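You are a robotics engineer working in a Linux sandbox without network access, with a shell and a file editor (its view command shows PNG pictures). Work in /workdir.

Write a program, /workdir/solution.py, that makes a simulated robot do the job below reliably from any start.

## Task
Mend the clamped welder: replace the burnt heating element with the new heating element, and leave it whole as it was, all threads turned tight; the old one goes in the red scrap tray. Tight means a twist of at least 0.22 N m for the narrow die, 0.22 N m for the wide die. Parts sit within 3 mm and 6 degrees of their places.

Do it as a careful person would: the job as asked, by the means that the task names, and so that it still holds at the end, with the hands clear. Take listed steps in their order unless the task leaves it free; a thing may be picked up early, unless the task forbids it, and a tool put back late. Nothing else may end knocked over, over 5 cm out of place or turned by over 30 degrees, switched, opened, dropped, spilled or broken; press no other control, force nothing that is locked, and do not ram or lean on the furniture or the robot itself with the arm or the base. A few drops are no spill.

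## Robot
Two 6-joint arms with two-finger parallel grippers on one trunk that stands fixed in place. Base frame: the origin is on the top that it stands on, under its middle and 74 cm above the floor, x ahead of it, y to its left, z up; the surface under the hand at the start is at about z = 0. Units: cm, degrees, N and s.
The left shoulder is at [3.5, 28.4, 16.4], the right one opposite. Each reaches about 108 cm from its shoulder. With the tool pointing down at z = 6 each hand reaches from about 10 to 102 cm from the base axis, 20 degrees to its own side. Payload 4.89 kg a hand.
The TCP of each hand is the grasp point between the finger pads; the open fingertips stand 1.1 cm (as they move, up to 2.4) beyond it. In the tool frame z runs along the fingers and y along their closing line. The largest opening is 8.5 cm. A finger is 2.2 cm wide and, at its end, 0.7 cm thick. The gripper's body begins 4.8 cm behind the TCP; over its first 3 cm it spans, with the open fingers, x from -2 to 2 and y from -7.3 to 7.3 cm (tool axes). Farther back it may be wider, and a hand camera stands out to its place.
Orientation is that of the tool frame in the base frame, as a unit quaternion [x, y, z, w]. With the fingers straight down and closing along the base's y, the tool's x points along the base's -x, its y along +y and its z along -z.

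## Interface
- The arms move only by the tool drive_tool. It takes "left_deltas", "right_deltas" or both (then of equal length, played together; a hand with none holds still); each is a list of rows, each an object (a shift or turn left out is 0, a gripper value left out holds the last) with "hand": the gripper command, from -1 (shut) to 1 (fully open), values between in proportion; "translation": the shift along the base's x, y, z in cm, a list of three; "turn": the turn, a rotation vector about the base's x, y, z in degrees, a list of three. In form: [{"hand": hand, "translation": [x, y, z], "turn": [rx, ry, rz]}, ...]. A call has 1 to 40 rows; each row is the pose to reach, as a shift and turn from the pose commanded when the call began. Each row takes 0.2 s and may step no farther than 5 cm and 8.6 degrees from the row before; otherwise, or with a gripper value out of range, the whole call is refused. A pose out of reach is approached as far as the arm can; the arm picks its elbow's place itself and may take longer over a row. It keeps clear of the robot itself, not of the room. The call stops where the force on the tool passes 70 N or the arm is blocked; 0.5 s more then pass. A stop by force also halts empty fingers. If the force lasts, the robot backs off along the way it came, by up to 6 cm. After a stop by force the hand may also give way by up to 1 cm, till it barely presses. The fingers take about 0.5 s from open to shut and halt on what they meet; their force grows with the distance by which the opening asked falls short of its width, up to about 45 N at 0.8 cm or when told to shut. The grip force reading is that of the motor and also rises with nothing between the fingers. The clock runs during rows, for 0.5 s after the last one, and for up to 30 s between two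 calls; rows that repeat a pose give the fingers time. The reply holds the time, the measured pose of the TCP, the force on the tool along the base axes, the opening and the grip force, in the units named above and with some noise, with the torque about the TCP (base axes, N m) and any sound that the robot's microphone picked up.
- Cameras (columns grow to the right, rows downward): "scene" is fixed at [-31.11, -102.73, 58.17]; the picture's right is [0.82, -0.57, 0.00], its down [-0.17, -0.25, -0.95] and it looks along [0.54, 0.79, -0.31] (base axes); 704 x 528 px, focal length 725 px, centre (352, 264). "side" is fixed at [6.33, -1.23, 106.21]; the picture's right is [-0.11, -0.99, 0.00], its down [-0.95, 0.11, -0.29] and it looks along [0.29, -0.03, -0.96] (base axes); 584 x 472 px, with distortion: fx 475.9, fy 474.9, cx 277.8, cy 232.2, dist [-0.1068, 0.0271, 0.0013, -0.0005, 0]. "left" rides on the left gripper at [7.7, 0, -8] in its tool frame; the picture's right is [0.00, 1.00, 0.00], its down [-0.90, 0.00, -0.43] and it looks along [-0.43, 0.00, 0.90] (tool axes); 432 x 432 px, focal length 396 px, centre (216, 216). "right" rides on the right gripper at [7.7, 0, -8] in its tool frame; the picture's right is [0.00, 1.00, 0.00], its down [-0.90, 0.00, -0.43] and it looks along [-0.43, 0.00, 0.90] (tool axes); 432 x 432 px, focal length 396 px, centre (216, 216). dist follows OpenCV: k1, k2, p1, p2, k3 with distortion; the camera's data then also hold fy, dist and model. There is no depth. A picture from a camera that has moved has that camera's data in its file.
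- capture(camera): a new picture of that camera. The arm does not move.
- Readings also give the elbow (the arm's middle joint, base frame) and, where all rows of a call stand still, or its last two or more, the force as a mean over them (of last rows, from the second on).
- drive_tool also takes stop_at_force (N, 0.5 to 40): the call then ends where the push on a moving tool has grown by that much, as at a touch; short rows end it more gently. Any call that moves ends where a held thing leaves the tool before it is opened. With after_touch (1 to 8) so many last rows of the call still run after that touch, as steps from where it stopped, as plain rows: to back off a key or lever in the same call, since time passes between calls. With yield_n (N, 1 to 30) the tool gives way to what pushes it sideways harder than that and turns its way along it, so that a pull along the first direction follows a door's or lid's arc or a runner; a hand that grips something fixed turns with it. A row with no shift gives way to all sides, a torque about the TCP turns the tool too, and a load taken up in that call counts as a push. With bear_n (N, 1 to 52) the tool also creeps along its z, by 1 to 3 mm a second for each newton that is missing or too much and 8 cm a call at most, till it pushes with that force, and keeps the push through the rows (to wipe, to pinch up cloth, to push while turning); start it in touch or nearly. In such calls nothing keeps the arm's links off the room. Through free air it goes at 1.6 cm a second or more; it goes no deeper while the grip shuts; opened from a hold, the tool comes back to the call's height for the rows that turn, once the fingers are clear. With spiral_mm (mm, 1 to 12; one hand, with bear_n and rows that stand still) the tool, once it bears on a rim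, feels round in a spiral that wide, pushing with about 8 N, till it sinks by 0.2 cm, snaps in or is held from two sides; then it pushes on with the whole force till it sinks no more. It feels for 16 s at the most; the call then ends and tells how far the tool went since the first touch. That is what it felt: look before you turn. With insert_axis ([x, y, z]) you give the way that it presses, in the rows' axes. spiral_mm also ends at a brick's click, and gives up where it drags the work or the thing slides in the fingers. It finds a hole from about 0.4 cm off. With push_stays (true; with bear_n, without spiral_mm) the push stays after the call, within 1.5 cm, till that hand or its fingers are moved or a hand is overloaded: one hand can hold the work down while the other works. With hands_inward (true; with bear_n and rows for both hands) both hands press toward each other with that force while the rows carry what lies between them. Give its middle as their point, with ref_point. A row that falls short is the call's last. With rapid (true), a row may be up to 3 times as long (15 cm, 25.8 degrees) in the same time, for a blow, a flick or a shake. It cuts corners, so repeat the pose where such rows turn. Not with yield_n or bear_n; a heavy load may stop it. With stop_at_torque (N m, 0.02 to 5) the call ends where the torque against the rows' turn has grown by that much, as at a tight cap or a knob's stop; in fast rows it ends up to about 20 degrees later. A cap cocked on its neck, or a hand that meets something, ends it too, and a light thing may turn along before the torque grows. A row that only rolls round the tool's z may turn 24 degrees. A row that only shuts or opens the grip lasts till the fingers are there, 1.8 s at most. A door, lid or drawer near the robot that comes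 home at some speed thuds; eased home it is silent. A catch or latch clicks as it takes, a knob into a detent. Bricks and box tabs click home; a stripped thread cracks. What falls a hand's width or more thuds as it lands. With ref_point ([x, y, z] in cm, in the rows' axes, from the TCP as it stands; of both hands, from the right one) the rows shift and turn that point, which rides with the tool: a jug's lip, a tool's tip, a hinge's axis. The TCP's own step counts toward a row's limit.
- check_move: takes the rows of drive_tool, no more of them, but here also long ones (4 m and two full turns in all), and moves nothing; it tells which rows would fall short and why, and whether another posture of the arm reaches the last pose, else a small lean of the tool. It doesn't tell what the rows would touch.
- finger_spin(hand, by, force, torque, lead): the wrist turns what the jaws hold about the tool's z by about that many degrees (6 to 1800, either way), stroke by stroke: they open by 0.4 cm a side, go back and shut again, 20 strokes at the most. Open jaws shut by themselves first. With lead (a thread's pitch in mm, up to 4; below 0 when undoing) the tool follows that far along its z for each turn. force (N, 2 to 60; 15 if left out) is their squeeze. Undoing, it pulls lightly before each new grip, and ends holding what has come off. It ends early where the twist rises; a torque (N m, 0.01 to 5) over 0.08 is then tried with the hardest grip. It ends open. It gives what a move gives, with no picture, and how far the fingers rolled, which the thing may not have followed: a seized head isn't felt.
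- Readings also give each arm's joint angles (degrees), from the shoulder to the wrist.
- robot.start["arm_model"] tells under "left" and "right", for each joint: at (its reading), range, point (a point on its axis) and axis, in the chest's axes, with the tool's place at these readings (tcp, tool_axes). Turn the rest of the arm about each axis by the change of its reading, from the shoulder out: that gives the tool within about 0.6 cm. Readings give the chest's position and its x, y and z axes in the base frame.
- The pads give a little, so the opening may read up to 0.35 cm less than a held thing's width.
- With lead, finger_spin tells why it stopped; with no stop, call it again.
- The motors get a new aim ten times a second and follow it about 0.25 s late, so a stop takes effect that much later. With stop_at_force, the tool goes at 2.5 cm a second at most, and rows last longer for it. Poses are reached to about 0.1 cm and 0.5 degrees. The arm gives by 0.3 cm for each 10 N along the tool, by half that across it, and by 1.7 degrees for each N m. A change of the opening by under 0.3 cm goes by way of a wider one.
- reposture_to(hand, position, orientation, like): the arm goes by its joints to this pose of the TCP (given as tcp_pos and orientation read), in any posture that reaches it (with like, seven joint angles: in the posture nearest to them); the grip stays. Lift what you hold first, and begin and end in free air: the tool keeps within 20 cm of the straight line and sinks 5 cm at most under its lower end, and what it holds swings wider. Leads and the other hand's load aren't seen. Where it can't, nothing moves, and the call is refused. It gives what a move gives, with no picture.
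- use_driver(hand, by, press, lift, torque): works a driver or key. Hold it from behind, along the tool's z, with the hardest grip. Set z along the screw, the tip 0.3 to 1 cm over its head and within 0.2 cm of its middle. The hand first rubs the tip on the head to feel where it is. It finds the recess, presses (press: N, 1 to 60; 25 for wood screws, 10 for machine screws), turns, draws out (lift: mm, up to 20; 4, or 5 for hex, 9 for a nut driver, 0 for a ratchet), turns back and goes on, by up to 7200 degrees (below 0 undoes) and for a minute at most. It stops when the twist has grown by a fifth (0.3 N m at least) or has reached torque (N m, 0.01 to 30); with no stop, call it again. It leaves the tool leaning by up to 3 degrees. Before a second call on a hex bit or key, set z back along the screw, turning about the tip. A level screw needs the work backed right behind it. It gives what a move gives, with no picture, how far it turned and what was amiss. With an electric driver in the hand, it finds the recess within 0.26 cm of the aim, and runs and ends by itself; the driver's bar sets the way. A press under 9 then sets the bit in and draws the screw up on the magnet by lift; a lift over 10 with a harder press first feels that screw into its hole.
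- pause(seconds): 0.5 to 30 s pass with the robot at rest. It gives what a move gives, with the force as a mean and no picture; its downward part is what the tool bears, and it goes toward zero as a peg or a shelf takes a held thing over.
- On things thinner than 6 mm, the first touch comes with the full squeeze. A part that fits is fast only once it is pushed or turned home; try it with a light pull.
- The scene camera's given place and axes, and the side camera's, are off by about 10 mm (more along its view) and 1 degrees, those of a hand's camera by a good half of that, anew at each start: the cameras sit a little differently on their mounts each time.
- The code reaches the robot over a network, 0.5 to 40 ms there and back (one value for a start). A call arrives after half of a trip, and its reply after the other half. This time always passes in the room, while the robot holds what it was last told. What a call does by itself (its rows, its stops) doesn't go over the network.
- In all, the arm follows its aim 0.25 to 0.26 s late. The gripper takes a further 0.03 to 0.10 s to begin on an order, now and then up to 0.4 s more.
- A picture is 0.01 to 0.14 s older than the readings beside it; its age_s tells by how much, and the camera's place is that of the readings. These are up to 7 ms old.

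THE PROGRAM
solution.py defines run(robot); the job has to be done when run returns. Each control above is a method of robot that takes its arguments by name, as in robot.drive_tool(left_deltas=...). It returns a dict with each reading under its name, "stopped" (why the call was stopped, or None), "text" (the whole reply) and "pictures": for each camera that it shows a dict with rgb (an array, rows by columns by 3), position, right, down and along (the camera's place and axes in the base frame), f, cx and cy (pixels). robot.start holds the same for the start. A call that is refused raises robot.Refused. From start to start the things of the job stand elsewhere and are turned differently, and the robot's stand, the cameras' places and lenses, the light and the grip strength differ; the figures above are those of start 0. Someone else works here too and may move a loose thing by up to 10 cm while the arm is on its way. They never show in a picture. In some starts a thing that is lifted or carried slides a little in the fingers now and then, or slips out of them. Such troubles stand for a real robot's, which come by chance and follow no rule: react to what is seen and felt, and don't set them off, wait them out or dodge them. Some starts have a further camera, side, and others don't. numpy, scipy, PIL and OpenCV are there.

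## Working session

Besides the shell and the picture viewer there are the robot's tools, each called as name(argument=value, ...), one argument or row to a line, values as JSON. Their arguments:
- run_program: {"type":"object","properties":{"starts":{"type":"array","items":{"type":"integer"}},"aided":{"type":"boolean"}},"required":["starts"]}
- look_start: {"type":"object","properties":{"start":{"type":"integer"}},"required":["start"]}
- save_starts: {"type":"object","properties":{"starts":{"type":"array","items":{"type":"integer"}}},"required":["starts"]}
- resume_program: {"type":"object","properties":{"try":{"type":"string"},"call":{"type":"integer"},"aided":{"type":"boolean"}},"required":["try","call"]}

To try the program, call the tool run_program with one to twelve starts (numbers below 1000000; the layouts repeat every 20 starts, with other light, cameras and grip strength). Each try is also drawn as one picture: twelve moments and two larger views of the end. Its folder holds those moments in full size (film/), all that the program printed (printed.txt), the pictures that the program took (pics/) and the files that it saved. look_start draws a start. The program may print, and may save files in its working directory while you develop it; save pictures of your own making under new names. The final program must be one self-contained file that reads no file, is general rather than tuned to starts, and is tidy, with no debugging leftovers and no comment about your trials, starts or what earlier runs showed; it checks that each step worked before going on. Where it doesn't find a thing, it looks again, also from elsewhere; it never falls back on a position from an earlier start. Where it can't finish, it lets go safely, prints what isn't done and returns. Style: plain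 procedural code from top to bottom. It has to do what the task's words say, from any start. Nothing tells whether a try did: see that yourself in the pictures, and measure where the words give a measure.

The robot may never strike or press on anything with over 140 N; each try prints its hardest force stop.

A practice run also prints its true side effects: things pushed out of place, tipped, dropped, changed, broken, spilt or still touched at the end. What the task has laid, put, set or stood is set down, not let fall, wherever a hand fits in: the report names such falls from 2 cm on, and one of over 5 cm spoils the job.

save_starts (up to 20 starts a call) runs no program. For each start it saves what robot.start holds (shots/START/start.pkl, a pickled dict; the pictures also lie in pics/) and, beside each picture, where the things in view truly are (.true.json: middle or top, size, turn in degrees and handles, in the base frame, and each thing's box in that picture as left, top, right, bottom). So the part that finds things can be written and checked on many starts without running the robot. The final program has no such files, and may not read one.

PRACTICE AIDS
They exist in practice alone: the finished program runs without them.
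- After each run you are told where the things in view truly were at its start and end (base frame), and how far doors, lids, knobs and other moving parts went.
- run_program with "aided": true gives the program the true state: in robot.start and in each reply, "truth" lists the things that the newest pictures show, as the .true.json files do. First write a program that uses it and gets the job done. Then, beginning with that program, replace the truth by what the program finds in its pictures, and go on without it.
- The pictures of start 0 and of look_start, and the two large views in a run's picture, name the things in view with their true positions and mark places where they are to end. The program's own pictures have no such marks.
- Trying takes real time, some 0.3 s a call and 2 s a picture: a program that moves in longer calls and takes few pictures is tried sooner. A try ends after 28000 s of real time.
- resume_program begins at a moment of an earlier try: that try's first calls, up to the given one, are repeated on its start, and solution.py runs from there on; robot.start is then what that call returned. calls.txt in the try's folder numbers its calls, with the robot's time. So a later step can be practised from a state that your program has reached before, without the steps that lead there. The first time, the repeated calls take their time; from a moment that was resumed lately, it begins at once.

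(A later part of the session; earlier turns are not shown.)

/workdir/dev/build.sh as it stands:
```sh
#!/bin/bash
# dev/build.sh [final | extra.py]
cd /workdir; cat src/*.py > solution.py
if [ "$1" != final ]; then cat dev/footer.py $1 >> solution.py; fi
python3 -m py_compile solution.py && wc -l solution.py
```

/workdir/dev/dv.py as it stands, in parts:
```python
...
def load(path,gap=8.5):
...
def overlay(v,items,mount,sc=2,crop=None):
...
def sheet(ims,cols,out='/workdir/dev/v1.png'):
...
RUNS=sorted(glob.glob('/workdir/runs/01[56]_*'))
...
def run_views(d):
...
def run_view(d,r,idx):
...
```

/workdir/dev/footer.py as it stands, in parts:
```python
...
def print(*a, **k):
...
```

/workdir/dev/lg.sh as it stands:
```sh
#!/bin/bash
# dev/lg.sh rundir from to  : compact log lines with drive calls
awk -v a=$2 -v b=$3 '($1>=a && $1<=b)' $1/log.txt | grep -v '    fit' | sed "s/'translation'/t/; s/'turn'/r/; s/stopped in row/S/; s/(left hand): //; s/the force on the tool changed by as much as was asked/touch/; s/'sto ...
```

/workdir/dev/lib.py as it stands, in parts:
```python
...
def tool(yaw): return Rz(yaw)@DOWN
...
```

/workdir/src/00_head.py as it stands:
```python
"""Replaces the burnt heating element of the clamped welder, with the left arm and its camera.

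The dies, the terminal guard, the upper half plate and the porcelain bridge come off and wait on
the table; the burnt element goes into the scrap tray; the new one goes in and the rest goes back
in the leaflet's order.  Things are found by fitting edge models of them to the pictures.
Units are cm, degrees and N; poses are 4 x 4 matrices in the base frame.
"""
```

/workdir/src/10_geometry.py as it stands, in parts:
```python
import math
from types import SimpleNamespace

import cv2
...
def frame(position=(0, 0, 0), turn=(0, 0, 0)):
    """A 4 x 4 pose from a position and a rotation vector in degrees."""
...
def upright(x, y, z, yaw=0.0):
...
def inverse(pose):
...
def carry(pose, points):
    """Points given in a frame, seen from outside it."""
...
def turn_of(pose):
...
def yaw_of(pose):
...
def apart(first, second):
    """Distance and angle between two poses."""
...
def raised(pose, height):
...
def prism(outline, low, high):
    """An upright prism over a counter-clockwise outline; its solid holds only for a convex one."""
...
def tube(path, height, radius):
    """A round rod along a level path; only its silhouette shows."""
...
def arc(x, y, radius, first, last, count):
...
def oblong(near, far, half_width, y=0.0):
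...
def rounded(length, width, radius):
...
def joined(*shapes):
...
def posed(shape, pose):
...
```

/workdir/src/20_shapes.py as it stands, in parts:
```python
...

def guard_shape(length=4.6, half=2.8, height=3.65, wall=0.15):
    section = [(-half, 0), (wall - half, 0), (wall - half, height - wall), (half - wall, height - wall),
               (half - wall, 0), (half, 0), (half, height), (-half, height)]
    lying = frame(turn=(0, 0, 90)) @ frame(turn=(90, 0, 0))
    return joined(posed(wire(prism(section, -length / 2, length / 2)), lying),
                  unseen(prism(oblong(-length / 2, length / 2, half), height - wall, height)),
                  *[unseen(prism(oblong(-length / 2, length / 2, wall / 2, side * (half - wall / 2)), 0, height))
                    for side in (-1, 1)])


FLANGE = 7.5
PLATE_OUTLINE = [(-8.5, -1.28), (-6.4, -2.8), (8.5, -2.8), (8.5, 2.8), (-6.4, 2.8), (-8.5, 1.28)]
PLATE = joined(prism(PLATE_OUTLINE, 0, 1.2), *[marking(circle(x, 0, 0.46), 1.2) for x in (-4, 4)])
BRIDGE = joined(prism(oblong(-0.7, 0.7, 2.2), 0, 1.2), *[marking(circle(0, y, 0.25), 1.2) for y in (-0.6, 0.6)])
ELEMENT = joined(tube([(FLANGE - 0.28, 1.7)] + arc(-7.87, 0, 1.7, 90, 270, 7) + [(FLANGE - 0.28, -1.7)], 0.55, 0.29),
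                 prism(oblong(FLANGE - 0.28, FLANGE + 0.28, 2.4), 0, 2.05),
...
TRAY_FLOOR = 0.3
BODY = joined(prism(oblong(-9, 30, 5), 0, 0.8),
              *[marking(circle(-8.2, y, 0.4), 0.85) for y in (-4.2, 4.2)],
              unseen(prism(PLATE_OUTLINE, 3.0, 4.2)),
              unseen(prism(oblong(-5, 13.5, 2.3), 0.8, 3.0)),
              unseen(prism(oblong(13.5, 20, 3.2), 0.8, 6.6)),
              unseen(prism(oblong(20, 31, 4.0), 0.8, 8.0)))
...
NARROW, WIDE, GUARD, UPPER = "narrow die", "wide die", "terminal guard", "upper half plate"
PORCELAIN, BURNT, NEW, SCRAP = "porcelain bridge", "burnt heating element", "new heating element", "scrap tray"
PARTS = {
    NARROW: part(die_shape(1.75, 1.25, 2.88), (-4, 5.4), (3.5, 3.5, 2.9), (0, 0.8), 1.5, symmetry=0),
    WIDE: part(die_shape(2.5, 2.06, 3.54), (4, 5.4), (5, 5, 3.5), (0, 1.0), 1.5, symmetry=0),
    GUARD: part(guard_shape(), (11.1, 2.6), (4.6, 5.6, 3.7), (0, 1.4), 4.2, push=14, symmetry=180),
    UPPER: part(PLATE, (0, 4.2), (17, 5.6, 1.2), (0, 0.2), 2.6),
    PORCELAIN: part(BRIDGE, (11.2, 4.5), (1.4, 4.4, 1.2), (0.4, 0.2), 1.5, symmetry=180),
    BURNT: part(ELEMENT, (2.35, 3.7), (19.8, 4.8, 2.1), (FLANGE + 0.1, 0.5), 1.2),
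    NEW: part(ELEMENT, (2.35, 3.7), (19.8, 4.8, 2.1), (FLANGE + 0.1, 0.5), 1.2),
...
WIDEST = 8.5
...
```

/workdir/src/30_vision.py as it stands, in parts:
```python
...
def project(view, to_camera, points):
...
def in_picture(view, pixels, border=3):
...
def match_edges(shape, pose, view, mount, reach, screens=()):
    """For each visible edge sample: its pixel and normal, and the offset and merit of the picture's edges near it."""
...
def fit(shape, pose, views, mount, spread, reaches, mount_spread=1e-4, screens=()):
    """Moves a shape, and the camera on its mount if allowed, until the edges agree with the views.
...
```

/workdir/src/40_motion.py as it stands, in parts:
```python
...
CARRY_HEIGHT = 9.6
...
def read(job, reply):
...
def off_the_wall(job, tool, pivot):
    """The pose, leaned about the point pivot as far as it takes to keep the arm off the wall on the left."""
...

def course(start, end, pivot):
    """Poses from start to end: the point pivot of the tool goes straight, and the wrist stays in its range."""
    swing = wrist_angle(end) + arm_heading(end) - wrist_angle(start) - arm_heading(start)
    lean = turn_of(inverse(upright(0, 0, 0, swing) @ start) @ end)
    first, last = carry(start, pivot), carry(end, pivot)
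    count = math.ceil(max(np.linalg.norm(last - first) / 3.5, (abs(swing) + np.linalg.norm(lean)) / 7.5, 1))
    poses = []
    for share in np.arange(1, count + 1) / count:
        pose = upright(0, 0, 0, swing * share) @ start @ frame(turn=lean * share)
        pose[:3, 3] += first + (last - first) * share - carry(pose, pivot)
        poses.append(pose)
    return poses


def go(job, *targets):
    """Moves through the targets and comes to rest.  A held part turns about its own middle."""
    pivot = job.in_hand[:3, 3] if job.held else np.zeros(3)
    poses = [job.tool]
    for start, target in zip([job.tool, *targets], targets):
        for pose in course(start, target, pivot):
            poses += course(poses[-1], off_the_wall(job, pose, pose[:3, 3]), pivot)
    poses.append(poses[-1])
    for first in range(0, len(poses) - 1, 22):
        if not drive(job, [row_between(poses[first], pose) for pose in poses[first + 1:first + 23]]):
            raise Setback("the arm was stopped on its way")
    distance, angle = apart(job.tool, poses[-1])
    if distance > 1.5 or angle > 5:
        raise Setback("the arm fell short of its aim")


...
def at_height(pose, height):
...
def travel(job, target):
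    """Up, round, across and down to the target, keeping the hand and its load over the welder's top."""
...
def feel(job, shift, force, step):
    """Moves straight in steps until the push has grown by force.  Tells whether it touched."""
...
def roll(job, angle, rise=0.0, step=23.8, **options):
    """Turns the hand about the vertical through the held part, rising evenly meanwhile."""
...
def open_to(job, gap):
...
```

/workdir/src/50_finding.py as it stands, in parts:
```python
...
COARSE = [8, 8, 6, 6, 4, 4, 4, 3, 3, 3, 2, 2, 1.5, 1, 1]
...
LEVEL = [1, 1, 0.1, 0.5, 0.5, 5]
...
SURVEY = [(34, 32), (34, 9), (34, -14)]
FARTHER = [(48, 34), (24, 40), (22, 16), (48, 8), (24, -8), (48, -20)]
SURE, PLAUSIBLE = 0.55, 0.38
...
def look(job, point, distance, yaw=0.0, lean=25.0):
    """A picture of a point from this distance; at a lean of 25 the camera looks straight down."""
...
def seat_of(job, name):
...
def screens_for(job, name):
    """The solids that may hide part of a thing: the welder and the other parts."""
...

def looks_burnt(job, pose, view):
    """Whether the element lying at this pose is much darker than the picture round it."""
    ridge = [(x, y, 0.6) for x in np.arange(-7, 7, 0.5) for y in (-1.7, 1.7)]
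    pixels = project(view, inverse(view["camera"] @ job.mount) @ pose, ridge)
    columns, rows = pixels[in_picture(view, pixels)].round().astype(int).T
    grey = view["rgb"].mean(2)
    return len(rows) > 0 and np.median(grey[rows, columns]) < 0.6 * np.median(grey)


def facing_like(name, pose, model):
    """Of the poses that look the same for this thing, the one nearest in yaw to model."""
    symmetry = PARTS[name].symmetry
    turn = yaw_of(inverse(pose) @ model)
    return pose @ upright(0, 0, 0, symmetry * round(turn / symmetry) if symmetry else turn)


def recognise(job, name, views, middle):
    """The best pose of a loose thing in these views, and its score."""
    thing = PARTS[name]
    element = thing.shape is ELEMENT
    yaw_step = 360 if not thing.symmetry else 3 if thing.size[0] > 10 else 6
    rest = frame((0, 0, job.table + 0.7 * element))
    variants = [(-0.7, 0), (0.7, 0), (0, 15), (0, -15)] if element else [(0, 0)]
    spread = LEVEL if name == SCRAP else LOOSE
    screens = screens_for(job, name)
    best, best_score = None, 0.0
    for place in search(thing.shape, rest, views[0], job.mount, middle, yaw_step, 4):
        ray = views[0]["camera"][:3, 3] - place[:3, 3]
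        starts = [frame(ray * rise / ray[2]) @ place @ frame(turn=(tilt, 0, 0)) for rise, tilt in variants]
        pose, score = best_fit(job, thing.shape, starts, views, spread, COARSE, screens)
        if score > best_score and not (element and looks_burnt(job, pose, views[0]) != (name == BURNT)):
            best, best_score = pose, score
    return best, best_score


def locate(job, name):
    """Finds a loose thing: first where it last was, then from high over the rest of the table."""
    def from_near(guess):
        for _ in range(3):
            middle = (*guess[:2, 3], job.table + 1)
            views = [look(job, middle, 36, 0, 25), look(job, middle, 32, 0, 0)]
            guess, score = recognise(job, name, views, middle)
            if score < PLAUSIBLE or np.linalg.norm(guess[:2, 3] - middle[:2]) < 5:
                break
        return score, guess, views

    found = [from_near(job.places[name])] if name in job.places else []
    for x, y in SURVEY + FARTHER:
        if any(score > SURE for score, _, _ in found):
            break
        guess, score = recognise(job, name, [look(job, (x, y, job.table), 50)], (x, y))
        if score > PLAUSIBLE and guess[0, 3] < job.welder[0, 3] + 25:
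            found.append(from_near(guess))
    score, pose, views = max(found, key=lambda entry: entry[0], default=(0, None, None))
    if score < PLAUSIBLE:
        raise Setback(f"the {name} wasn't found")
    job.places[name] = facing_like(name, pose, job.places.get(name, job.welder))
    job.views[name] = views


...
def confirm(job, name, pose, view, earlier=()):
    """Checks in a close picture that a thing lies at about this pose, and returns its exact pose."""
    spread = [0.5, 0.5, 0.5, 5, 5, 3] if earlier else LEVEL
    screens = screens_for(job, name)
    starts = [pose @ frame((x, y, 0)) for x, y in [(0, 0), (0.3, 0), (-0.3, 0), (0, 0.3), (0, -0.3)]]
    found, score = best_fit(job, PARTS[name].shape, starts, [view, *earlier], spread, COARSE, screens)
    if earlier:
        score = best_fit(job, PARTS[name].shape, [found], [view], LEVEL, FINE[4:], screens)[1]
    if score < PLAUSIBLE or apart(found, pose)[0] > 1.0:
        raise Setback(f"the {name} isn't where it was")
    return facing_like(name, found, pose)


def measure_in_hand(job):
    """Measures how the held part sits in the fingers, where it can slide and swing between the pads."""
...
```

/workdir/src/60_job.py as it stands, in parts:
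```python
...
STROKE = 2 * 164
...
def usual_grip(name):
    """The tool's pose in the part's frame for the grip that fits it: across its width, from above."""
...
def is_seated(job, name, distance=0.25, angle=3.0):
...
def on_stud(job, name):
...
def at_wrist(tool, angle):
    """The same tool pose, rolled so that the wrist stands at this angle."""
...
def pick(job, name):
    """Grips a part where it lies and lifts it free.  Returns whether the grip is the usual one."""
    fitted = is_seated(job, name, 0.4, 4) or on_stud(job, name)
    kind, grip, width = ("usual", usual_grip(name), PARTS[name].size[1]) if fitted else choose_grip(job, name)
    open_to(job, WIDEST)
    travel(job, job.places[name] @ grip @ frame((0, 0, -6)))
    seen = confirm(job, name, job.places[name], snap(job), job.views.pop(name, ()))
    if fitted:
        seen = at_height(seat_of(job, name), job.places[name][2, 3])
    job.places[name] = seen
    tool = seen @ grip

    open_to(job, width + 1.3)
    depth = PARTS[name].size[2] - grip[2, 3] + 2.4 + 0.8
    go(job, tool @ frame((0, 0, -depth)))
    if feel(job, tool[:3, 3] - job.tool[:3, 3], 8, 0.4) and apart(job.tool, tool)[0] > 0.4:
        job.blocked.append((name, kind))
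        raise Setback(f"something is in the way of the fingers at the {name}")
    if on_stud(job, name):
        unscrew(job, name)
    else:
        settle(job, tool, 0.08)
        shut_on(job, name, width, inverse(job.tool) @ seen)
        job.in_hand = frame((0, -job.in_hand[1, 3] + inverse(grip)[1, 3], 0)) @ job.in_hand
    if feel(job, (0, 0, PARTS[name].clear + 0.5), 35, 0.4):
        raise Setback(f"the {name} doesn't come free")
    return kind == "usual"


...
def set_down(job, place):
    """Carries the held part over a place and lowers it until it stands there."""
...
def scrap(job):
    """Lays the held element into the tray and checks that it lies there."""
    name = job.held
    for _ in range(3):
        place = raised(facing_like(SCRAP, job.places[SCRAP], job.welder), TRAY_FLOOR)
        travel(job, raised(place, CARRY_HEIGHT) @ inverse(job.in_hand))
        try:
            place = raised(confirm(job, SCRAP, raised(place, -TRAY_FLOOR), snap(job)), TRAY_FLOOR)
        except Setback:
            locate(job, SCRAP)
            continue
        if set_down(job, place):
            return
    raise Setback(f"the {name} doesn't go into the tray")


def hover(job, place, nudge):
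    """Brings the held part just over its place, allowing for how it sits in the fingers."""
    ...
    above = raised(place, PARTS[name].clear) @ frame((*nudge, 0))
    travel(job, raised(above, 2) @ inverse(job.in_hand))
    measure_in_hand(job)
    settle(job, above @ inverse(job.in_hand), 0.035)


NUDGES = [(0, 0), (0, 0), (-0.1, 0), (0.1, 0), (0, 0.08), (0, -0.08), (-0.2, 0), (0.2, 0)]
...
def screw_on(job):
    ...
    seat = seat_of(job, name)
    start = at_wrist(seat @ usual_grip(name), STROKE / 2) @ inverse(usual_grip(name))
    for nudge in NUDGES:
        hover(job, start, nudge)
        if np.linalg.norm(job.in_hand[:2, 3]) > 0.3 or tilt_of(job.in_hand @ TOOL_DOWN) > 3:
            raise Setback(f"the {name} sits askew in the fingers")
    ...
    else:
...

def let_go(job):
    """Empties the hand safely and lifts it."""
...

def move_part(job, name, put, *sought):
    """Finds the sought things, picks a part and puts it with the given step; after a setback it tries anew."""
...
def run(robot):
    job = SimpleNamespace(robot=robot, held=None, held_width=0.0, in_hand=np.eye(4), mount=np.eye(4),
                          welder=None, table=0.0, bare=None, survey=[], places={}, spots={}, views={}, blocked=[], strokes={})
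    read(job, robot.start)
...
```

View /workdir/dev/v1.png

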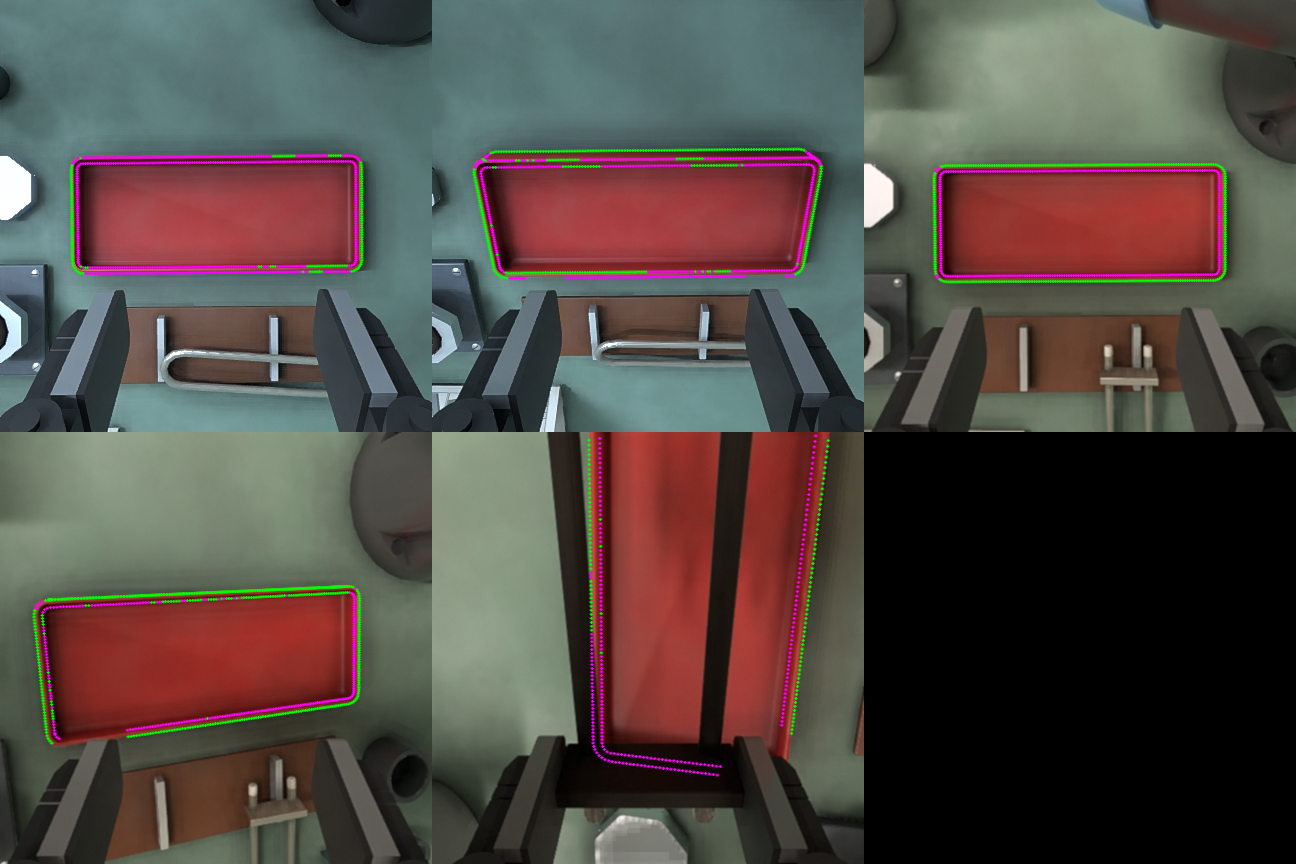

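```bash
cd /workdir && cat > dev/t24.py <<'E'
exec(open('/workdir/dev/dv.py').read())
ims=[]
d='/workdir/runs/020_start0'
R=list(run_views(d).values())
for i,r in enumerate(R):
    if r['n'] in (246,311,323):
        v=run_view(d,r,i)
        nm={246:NEW}.get(r['n'],GUARD)
        pose=r['tool']@R[i]['in_hand'] if r['held'] else r['welder']@PARTS[GUARD].seat
        im=cv2.resize(v['rgb'][:,:,::-1],None,fx=1,fy=1)
        ims.append(im); ims.append(overlay(v,[(PARTS[nm].shape,pose)],r['mount'],sc=1))
sheet(ims[::2]+ims[1::2],3)
E
python3 dev/t24.py; dev/lg.sh runs/020_start0 245 246; grep '^ 246' runs/020_start0/log.txt | grep fit
```

```text
 245  409.0   . 9 {t: [-9.64, -1.16, 5.27], r: [1.89, 0.3, -2.86]} [38.44, -13.03, 9.49] F [-0.1, -0.8, -0.6] T [-0.02, 0.0, 0.03] g 4.79 44.6 j -42.4 
 246  409.0 INHAND new heating element [-0.01  0.03  0.53] [ 0.09  5.01 -0.22] [38.43 -5.42  7.39] y-89.9 t4.9 T [38.3, -5.3, 8.1] y-89.0 t2 z[6.7, 9.5]
 246  409.0     fit 1 [246] [38.42 -5.48  6.86] y-89.9 t0.0 0.58
 246  409.0     fit 9 [246] [38.43 -5.42  7.39] y-89.9 t4.9 0.66
```

View /workdir/dev/v1.png

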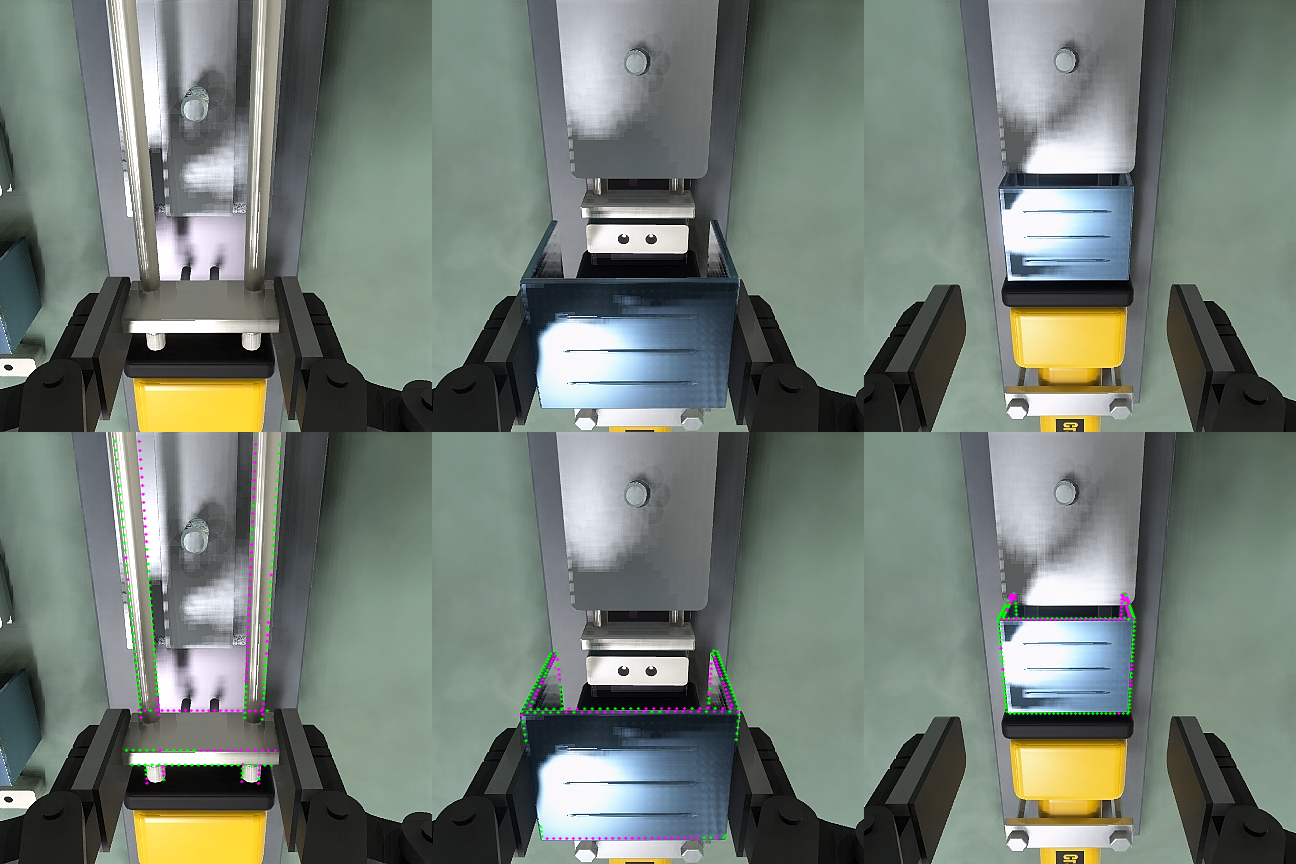

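```bash
cd /workdir && cat > dev/t25.py <<'E'
exec(open('/workdir/dev/dv.py').read())
def tune(make,p0,data,steps=(0.06,0.03,0.015)):
    def sc(p):
        sh=make(**p); t=0
        for v,m,pose,scr in data:
            e,px,n,off,mer=match_edges(sh,pose,v,m,1.0,scr); t+=mer.mean()
        return t/len(data)
    p=dict(p0); best=sc(p); print('start',round(best,3))
    for st in steps:
        for rep in range(2):
            for k in p:
                for d in (-2*st,-st,st,2*st):
                    q=dict(p); q[k]=round(p[k]+d,3); s=sc(q)
                    if s>best: best,p=s,q
    print(p,round(best,3))
G=[];E=[]
for d in sorted(glob.glob('/workdir/runs/020_*'))+['/workdir/runs/018_start0']:
    R=list(run_views(d).values()); W=R[-1]['welder']; m=R[-1]['mount']; kb=0
    for i,r in enumerate(R):
        near=np.linalg.norm(r['tool'][:2,3]-carry(W,(11,0,0))[:2])<1.5
        seated=lambda nm: nm in r['places'] and apart(r['places'][nm],W@PARTS[nm].seat)[0]<0.3
        if 3<=i<11 or (near and not r['held'] and seated(GUARD)):
            G.append((run_view(d,r,i),m,W,posed(BODY,W)['solids']))
        if not r['held'] and np.linalg.norm(r['tool'][:2,3]-carry(W,(10,0,0))[:2])<0.7 and (seated(BURNT) or seated(NEW)) and not seated(UPPER) and not seated(PORCELAIN):
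            E.append((run_view(d,r,i),m,W,()))
print(len(G),len(E))
def mg(x0,x1,half,top,wall,foot): return posed(guard_shape(x1-x0,half,top-foot,wall),frame(((x0+x1)/2,0,foot)))
tune(mg,dict(x0=8.8,x1=13.4,half=2.8,top=6.25,wall=.15,foot=2.6),G)
def me(f0,f1,fw,ftop,fbot,y,z,r,end,r2):
    return joined(tube([(f0, y)] + arc(-5.52, 0, y, 90, 270, 7) + [(f0, -y)], z, r), prism(oblong(f0,f1,fw), fbot, ftop), *[tube([(f1, s*y), (end, s*y)], z, r2) for s in (-1, 1)])
tune(me,dict(f0=9.57,f1=10.13,fw=2.4,ftop=5.75,fbot=3.7,y=1.7,z=4.25,r=.29,end=12.23,r2=.3),E)
E
python3 dev/t25.py
```

```text
37 3
start 0.642
{'x0': 8.83, 'x1': 13.385, 'half': 2.785, 'top': 6.25, 'wall': 0.195, 'foot': 2.72} 0.671
start 0.501
{'f0': 9.66, 'f1': 10.175, 'fw': 2.385, 'ftop': 5.735, 'fbot': 3.79, 'y': 1.7, 'z': 3.95, 'r': 0.35, 'end': 12.14, 'r2': 0.315} 0.712
```

```bash
cd /workdir && python3 - <<'E'
import pickle
c=pickle.load(open('/workdir/dev/cal.pkl','rb')); print(type(c), list(c)[:2]); k=list(c)[0]; print([getattr(x,'shape',x) for x in c[k]])
E
cat > dev/t26.py <<'E'
exec(open('/workdir/dev/t25.py').read().split("print(len(G)")[0])
FINE = [4, 4, 3, 3, 2, 2, 1.5, 1, 1]
cal=pickle.load(open('/workdir/dev/cal.pkl','rb'))
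def me(f0,f1,fw,ftop,fbot,y,z,r,end,r2,tip):
    return joined(tube([(f0, y)] + arc(tip+y+r, 0, y, 90, 270, 7) + [(f0, -y)], z, r), prism(oblong(f0,f1,fw), fbot, ftop), *[tube([(f1, s*y), (end, s*y)], z, r2) for s in (-1, 1)])
p=dict(f0=7.28,f1=7.8,fw=2.4,ftop=2.05,fbot=0.05,y=1.7,z=0.3,r=.33,end=9.85,r2=.3,tip=-9.85)
groups=[]
for d in RUNS:
    vs=[load(f) for f in sorted(glob.glob(d+'/n?.pkl'))]
    ts=[v['truth'][NEW] for v in vs if NEW in v['truth']]
    if not ts or ts[0]['tilt']>0: continue
    t=ts[0]; key=d if d in cal else [k for k in cal if str(k)[-2:]==d[-2:]][0]
    W,m=cal[key][:2]
    groups.append((vs,m,upright(t['centre'][0],t['centre'][1],t['foot_top_z'][0]+W[2,3],t['yaw'])))
    print(d[-2:],t['foot_top_z'],end=';')
for v,m,W,_ in E: groups.append(([v],m,W@frame((2.35,0,3.7))))
for it in range(2):
    data=[]
    for vs,m,pose in groups:
        po,_,s=fit(me(**p),pose,vs,m,[.3,.3,.02,.1,.1,1],FINE)
        if it: print((inverse(pose)@po)[:3,3],'%.2f'%s,end=';')
        data+=[(v,m,po,()) for v in vs[:3] if len(match_edges(me(**p),po,v,m,1)[0])>50]
    import io,contextlib
    b=io.StringIO()
    with contextlib.redirect_stdout(b): tune(me,p,data,steps=(0.04,0.015))
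    print('\n',b.getvalue()); p=eval(b.getvalue().split('\n')[1].rsplit(' ',1)[0])
E
time python3 dev/t26.py
```

```text
<class 'dict'> ['/workdir/runs/015_start20', '/workdir/runs/015_start21']
[(4, 4), (4, 4)]
20 [-0.1, 1.9];28 [1.5, 3.5];33 [-0.1, 1.9];36 [-0.1, 1.9];38 [1.5, 3.5];
 start 0.629
{'f0': 7.28, 'f1': 7.8, 'fw': 2.385, 'ftop': 2.02, 'fbot': 0.115, 'y': 1.7, 'z': 0.39, 'r': 0.29, 'end': 9.915, 'r2': 0.3, 'tip': -9.795} 0.646

[-0.02 -0.05 -0.01] 0.63;[0.07 0.03 0.03] 0.79;[0.1  0.08 0.01] 0.55;[-0.02 -0.05 -0.02] 0.67;[0.09 0.1  0.01] 0.68;[ 0.05 -0.04  0.  ] 0.53;[0.   0.05 0.01] 0.73;[ 0.04  0.02 -0.  ] 0.51;
 start 0.65
{'f0': 7.28, 'f1': 7.8, 'fw': 2.385, 'ftop': 2.005, 'fbot': 0.115, 'y': 1.715, 'z': 0.35, 'r': 0.275, 'end': 10.005, 'r2': 0.315, 'tip': -9.795} 0.654

real	0m18.814s
user	0m18.338s
sys	0m0.628s
```

```bash
cd /workdir && python3 - <<'E'
p='/workdir/src/20_shapes.py'; s=open(p).read()
a=s.index("ELEMENT = joined("); b=s.index("BODY = joined")
s=s[:a]+'''ELEMENT = joined(tube([(FLANGE - 0.26, 1.7)] + arc(-7.8, 0, 1.7, 90, 270, 7) + [(FLANGE - 0.26, -1.7)], 0.29, 0.29),
                 prism(oblong(FLANGE - 0.26, FLANGE + 0.26, 2.39), 0, 1.9),
                 *[tube([(FLANGE + 0.26, y), (9.95, y)], 0.29, 0.3) for y in (-1.7, 1.7)])
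TRAY = prism(rounded(25, 10, 1.0), 0, 2.2)
TRAY_FLOOR = 0.4
'''+s[b:]
s=s.replace("FLANGE = 7.5\n","FLANGE = 7.54\n")
s=s.replace("(2.35, 3.7), (19.8, 4.8, 2.1), (FLANGE + 0.1, 0.5)","(2.35, 3.8), (19.8, 4.8, 1.9), (FLANGE + 0.1, 0.4)")
s=s.replace("length=4.6, half=2.8, height=3.65, wall=0.15","length=4.55, half=2.79, height=3.6, wall=0.2").replace("(11.1, 2.6)","(11.1, 2.65)")
open(p,'w').write(s)
E
cat > dev/t27.py <<'E'
exec(open('/workdir/dev/dv.py').read()); exec(open('/workdir/src/40_motion.py').read()); exec(open('/workdir/src/50_finding.py').read()); exec(open('/workdir/src/60_job.py').read())
want=sys.argv[1]
for d in sys.argv[2:]:
    R=list(run_views(d).values())
    for i,r in enumerate(R):
        if r['welder'] is None: continue
        job=SimpleNamespace(mount=r['mount'],welder=r['welder'],places=dict(r['places']),tool=r['tool'],held=r['held'],in_hand=r['in_hand'],table=r['welder'][2,3])
        if 'measure_in_hand' in r['stack'] and want in r['held']:
            v=run_view(d,r,i); snap=lambda j:v; nm=r['held']; t=r['truth'].get(nm)
            out=[]; bf=best_fit
            def best_fit(*a):
                o=bf(*a); out.append('%.2f'%o[1]); return o
            measure_in_hand(job); best_fit=bf; P=job.tool@job.in_hand
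            print(d[-2:],r['n'],'hand',nm[:5],(inverse(r['in_hand'])@job.in_hand)[:3,3],P[:3,3],turn_of(inverse(upright(0,0,0,yaw_of(P)))@P),out,t and (t['centre'],t['foot_top_z'],t['tilt']))
        elif not r['held'] and r['stack'][0] in('pick','fit_part'):
            for nm,P in r['places'].items():
                if want in nm and PARTS[nm].grip and apart(P@usual_grip(nm)@frame((0,0,-6)),r['tool'])[0]<2.5:
                    v=run_view(d,r,i); t=r['truth'].get(nm)
                    Q,s=best_fit(job,PARTS[nm].shape,[P@frame((x,y,0)) for x,y in [(0,0),(.3,0),(-.3,0),(0,.3),(0,-.3)]],[v],LEVEL,COARSE,screens_for(job,nm))
                    print(d[-2:],r['n'],'conf',nm[:5],Q[:3,3],'seat',(inverse(seat_of(job,nm))@Q)[:3,3],'%.2f'%s,t and (t['centre'],t['foot_top_z']))
E
python3 dev/t27.py guard runs/020_* runs/018_start0; python3 dev/t27.py element runs/020_*
```

```text
t0 154 conf termi [ 38.18 -14.21   2.63] seat [ 0.03 -0.02 -0.04] 0.77 ([38.2, -14.1, 4.4], [2.6, 6.3])
t0 162 hand termi [ 0.07 -0.03 -0.53] [ 26.21 -17.05   3.55] [ 0.24 -0.23  0.  ] ['0.40', '0.83'] ([26.2, -16.9, 5.3], [3.5, 7.2], 1)
t0 303 conf termi [ 26.15 -17.02   0.02] seat [  2.84 -12.05  -2.64] 0.77 ([26.2, -17.0, 1.8], [0.0, 3.7])
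t0 311 hand termi [-0.04 -0.01  0.18] [ 38.17 -14.12   8.9 ] [-0.05  0.34  0.  ] ['0.69', '0.80'] ([38.2, -14.0, 10.7], [8.9, 12.5], 0)
t0 323 conf termi [ 38.18 -14.19   2.59] seat [ 0.   -0.02 -0.07] 0.80 ([38.2, -14.1, 4.4], [2.6, 6.3])
23 154 conf termi [38.12 -9.19  2.62] seat [ 0.01  0.01 -0.06] 0.74 ([38.2, -9.1, 4.4], [2.6, 6.3])
23 162 hand termi [-0.01 -0.09 -0.01] [ 26.   -11.6    4.05] [ 0.21  0.7  -0.  ] ['0.78', '0.79'] ([26.1, -11.5, 5.8], [4.0, 7.7], 0)
27 160 conf termi [ 28.25 -14.21   2.59] seat [ 0.06  0.03 -0.08] 0.68 ([28.2, -14.1, 4.4], [2.6, 6.3])
27 168 hand termi [0.03 0.02 0.02] [41.06 33.35  4.05] [ 0.   1.2 -0. ] ['0.80', '0.80'] ([41.1, 33.4, 5.9], [4.1, 7.7], 0)
t0 220 conf termi [ 38.17 -14.2    2.62] seat [ 0.02 -0.03 -0.03] 0.75 ([38.2, -14.1, 4.4], [2.6, 6.3])
t0 231 hand termi [0.09 0.   0.02] [ 26.2  -17.29   4.09] [ 0.3   0.36 -0.  ] ['0.82', '0.82'] ([26.2, -17.1, 5.9], [4.0, 7.7], 0)
t0 154 conf burnt [38.2  -5.59  3.71] seat [ 0.16  0.   -0.1 ] 0.60 ([38.2, -5.3, 4.7], [3.7, 5.8])
t0 188 conf burnt [38.2  -5.47  3.8 ] seat [ 0.04  0.01 -0.02] 0.54 ([38.2, -5.3, 4.7], [3.7, 5.8])
t0 211 conf burnt [38.16 -5.48  3.81] seat [ 0.05 -0.03  0.  ] 0.66 ([38.2, -5.3, 4.7], [3.7, 5.8])
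t0 223 hand burnt [-0.11 -0.02  0.32] [28.78 21.63  4.28] [ 1.08 -0.17  0.  ] ['0.57', '0.69'] ([28.8, 21.7, 5.0], [3.9, 6.1], 1)
t0 238 conf new h [47.56 -4.38 -0.1 ] seat [-1.05  9.36 -3.92] 0.67 ([47.5, -4.2, 0.9], [-0.1, 1.9])
t0 246 hand new h [-0.21  0.02  0.64] [38.42 -5.23  7.5 ] [-0.03  2.62  0.  ] ['0.55', '0.75'] ([38.3, -5.3, 8.1], [6.7, 9.5], 2)
t0 258 conf new h [38.19 -5.46  3.78] seat [ 0.03 -0.   -0.04] 0.71 ([38.2, -5.3, 4.7], [3.7, 5.8])
t0 282 conf new h [38.2  -5.43  3.8 ] seat [ 0.    0.   -0.02] 0.71 ([38.2, -5.3, 4.7], [3.7, 5.8])
t0 323 conf new h [38.32 -5.58  3.7 ] seat [ 0.15  0.13 -0.11] 0.40 ([38.2, -5.3, 4.7], [3.7, 5.8])
23 154 conf burnt [38.16  0.13  3.74] seat [-0.56  0.05 -0.09] 0.62 ([38.2, -0.3, 4.7], [3.7, 5.8])
23 186 conf burnt [38.18 -0.45  3.83] seat [0.02 0.07 0.01] 0.54 ([38.2, -0.3, 4.7], [3.7, 5.8])
27 160 conf burnt [28.24 -5.65  3.73] seat [ 0.25  0.02 -0.09] 0.59 ([28.2, -5.3, 4.7], [3.7, 5.8])
27 192 conf burnt [28.22 -5.46  3.77] seat [ 0.06 -0.   -0.05] 0.51 ([28.2, -5.3, 4.7], [3.7, 5.8])
27 217 conf burnt [28.2  -5.47  3.76] seat [ 0.07 -0.02 -0.06] 0.62 ([28.2, -5.3, 4.7], [3.7, 5.8])
```

```bash
cd /workdir && python3 - <<'E'
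p='/workdir/src/20_shapes.py'; s=open(p).read()
s=s.replace("(2.35, 3.8)","(2.39, 3.8)")
open(p,'w').write(s)

p='/workdir/src/40_motion.py'; s=open(p).read()
s=s.replace("def course(start, end, pivot):","def course(start, end, pivot, stride=1.0):")
s=s.replace("count = math.ceil(max(np.linalg.norm(last - first) / 3.5, (abs(swing) + np.linalg.norm(lean)) / 7.5, 1))",
            "count = max(1, math.ceil(max(np.linalg.norm(last - first) / 3.5, (abs(swing) + np.linalg.norm(lean)) / 7.5) / stride))")
s=s.replace("off_the_wall(job, pose, pose[:3, 3]), pivot)","off_the_wall(job, pose, pose[:3, 3]), pivot, 1.05)")
open(p,'w').write(s)

p='/workdir/src/50_finding.py'; s=open(p).read()
s=s.replace("FARTHER = [(48, 34), (24, 40), (22, 16), (48, 8), (24, -8), (48, -20)]","FARTHER = [(40, 37), (24, 38), (22, 16), (40, 10), (24, -8)]")
a=s.index("def looks_burnt"); b=s.index("def facing_like")
s=s[:a]+'''def colour_fits(job, name, pose, view):
    """Whether the picture shows the tray red, the burnt element dark or the new one bright at this pose."""
    if name not in (SCRAP, BURNT, NEW):
        return True
    rows = (-3, -1, 1, 3) if name == SCRAP else (-1.7, 1.7)
    points = [(x, y, 0.4) for x in np.arange(-7, 7, 0.5) for y in rows]
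    pixels = project(view, inverse(view["camera"] @ job.mount) @ pose, points)
    colours = view["rgb"][tuple(pixels[in_picture(view, pixels)].round().astype(int).T[::-1])].astype(float)
    if not len(colours):
        return False
    if name == SCRAP:
        return np.mean(colours[:, 0] > 1.8 * colours[:, 1:].max(1)) > 0.4
    return (np.median(colours.mean(1)) < 0.6 * np.median(view["rgb"].mean(2))) == (name == BURNT)


'''+s[b:]
s=s.replace("if score > best_score and not (element and looks_burnt(job, pose, views[0]) != (name == BURNT)):","if score > best_score and colour_fits(job, name, pose, views[0]):")
s=s.replace('''    def from_near(guess):
        for _ in range(3):
            middle = (*guess[:2, 3], job.table + 1)
            views = [look(job, middle, 36, 0, 25), look(job, middle, 32, 0, 0)]
''','''    yaw = yaw_of(job.welder) if job.held else 0

    def from_near(guess):
        for _ in range(3):
            middle = (*guess[:2, 3], job.table + 1)
            aim = np.minimum(middle, job.welder[:3, 3] + (10, 38, 1))
            views = [look(job, aim, 36, yaw, 25), look(job, aim, 32, yaw, 0)]
''')
s=s.replace("[look(job, (x, y, job.table), 50)]","[look(job, (x, y, job.table), 50, yaw)]")
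s=s.replace('''    if score < PLAUSIBLE or apart(found, pose)[0] > 1.0:''','''    if score < PLAUSIBLE or apart(found, pose)[0] > 1.0 or name == SCRAP and not colour_fits(job, name, found, view):''')
open(p,'w').write(s)

p='/workdir/src/60_job.py'; s=open(p).read()
s=s.replace("travel(job, raised(place, CARRY_HEIGHT) @ inverse(job.in_hand))","travel(job, place @ frame((8, 0, CARRY_HEIGHT)) @ inverse(job.in_hand))")
s=s.replace('''    start = at_wrist(seat @ usual_grip(name), STROKE / 2) @ inverse(usual_grip(name))
    for nudge in NUDGES:
        hover(job, start, nudge)
''','''    travel(job, raised(seat, 3.5) @ inverse(job.in_hand))
    for nudge in NUDGES:
        roll(job, STROKE / 2 - job.wrist)
        hover(job, at_wrist(seat @ usual_grip(name), STROKE / 2) @ inverse(usual_grip(name)), nudge)
''')
s=s.replace('''    travel(job, raised(above, 2) @ inverse(job.in_hand))
    measure_in_hand(job)
''','''    if apart(job.places[name], above)[0] > 3:
        travel(job, raised(above, 2) @ inverse(job.in_hand))
    else:
        go(job, raised(above, 2) @ inverse(job.in_hand))
    measure_in_hand(job)
''')
open(p,'w').write(s)
E
cat > dev/t28.py <<'E'
exec(open('/workdir/dev/dv.py').read()); exec(open('/workdir/src/40_motion.py').read()); exec(open('/workdir/src/50_finding.py').read())
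cal=pickle.load(open('/workdir/dev/cal.pkl','rb'))
for d in RUNS:
    W,m=cal[d]; job=SimpleNamespace(mount=m,welder=W,places={},table=W[2,3],held=None)
    v=load(d+'/s0.pkl'); P,s=recognise(job,SCRAP,[v],v['camera'][:2,3])
    T=W@frame((-24.5,-9.5,0)); px=project(v,inverse(v['camera']@m)@T,[(x,y,.4) for x in range(-7,7) for y in (-3,0,3)]); c=v['rgb'][tuple(px[in_picture(v,px)].round().astype(int).T[::-1])].astype(float)
    px=project(v,inverse(v['camera']@m)@W,[(-24.5+x,-2,.4) for x in (-3,-2,-1,0,1,2,3)]); c2=v['rgb'][tuple(px[in_picture(v,px)].round().astype(int).T[::-1])].astype(float)
    print(d[-2:],P is not None and (P-T)[:3,3],'%.2f'%s,'red %.1f rack %.1f'%(np.median(c[:,0]/c[:,1:].max(1)),np.median(c2[:,0]/c2[:,1:].max(1))),end=' | ')
E
python3 dev/t28.py
```

```text
20 [-0.07  0.03 -0.03] 0.89 red 2.7 rack 0.9 | 21 [ 2.45 -2.34 -0.03] 0.83 red 2.4 rack 1.2 | 22 [-0.11 -0.03 -0.11] 0.88 red 2.6 rack 0.9 | 23 [-0.05 -0.   -0.12] 0.88 red 2.3 rack 0.8 | 24 [-0.07 -0.05 -0.07] 0.90 red 2.5 rack 0.9 | 25 [-0.1  -0.07  0.05] 0.93 red 2.8 rack 0.9 | 26 [-0.03 -0.06  0.07] 0.76 red 3.0 rack 0.9 | 27 [ 0.12  0.04 -0.  ] 0.69 red 2.8 rack 0.9 | 28 [-0.14 -0.06 -0.21] 0.72 red 2.6 rack 0.8 | 29 [-0.1  -0.01 -0.12] 0.74 red 2.9 rack 1.0 | 30 [0.04 0.03 0.03] 0.86 red 2.7 rack 0.9 | 31 [-0.05  0.17 -0.22] 0.85 red 2.5 rack 0.8 | 32 [-0.03  0.1  -0.29] 0.85 red 2.5 rack 0.8 | 33 [ 0.01 -0.02  0.07] 0.87 red 2.7 rack 0.8 | 34 [-0.13 -0.04 -0.16] 0.86 red 2.6 rack 0.9 | 35 [-0.06  0.13 -0.23] 0.85 red 2.4 rack 0.8 | 36 [-0.09 -0.01 -0.17] 0.84 red 2.7 rack 1.0 | 37 [-0.05 -0.03  0.02] 0.91 red 2.7 rack 0.9 | 38 [-0.05  0.12 -0.2 ] 0.85 red 2.6 rack 1.0 | 39 [-0.11  0.06 -0.3 ] 0.87 red 2.5 rack 0.9 | 
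```

```bash
cd /workdir && python3 - <<'E'
p='/workdir/src/60_job.py'; s=open(p).read()
s=s.replace('''    if apart(job.places[name], above)[0] > 3:
        travel(job, raised(above, 2) @ inverse(job.in_hand))
    else:
        go(job, raised(above, 2) @ inverse(job.in_hand))
''','''    travel(job, raised(above, 2) @ inverse(job.in_hand))
''')
a=s.index("def let_go"); b=s.index("def move_part")
s=s[:a]+'''def put_back(job):
    set_down(job, job.origin)


def lower_and_open(job):
    feel(job, (0, 0, job.table - job.tool[2, 3]), 5, 0.4)
    open_to(job, WIDEST)


def let_go(job):
    """Empties the hand in the safest way that works, and lifts it."""
    in_place = job.held and (on_stud(job, job.held) or is_seated(job, job.held, 0.6, 6))
    for way in (release if in_place else park, put_back, lower_and_open):
        if job.held:
            with suppress(Setback):
                way(job)
    open_to(job, max(job.gap, 3))
    with suppress(Setback):
        go(job, at_height(job.tool, max(job.tool[2, 3], job.table + 13)))


'''+s[b:]
s=s.replace("    job.places[name] = seen\n","    job.places[name] = job.origin = seen\n")
s=s.replace("welder=None, table=0.0,","origin=None, welder=None, table=0.0,")
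open(p,'w').write(s)
p='/workdir/src/00_head.py'; s=open(p).read()
open(p,'w').write(s)
p='/workdir/src/10_geometry.py'; s=open(p).read()
s=s.replace("import math\n","import math\nfrom contextlib import suppress\n")
open(p,'w').write(s)
E
head -5 src/10_geometry.py; grep -n "import math" src/*.py; dev/build.sh
```

```text
import math
from contextlib import suppress
from types import SimpleNamespace

import cv2
src/10_geometry.py:1:import math
1156 solution.py
```

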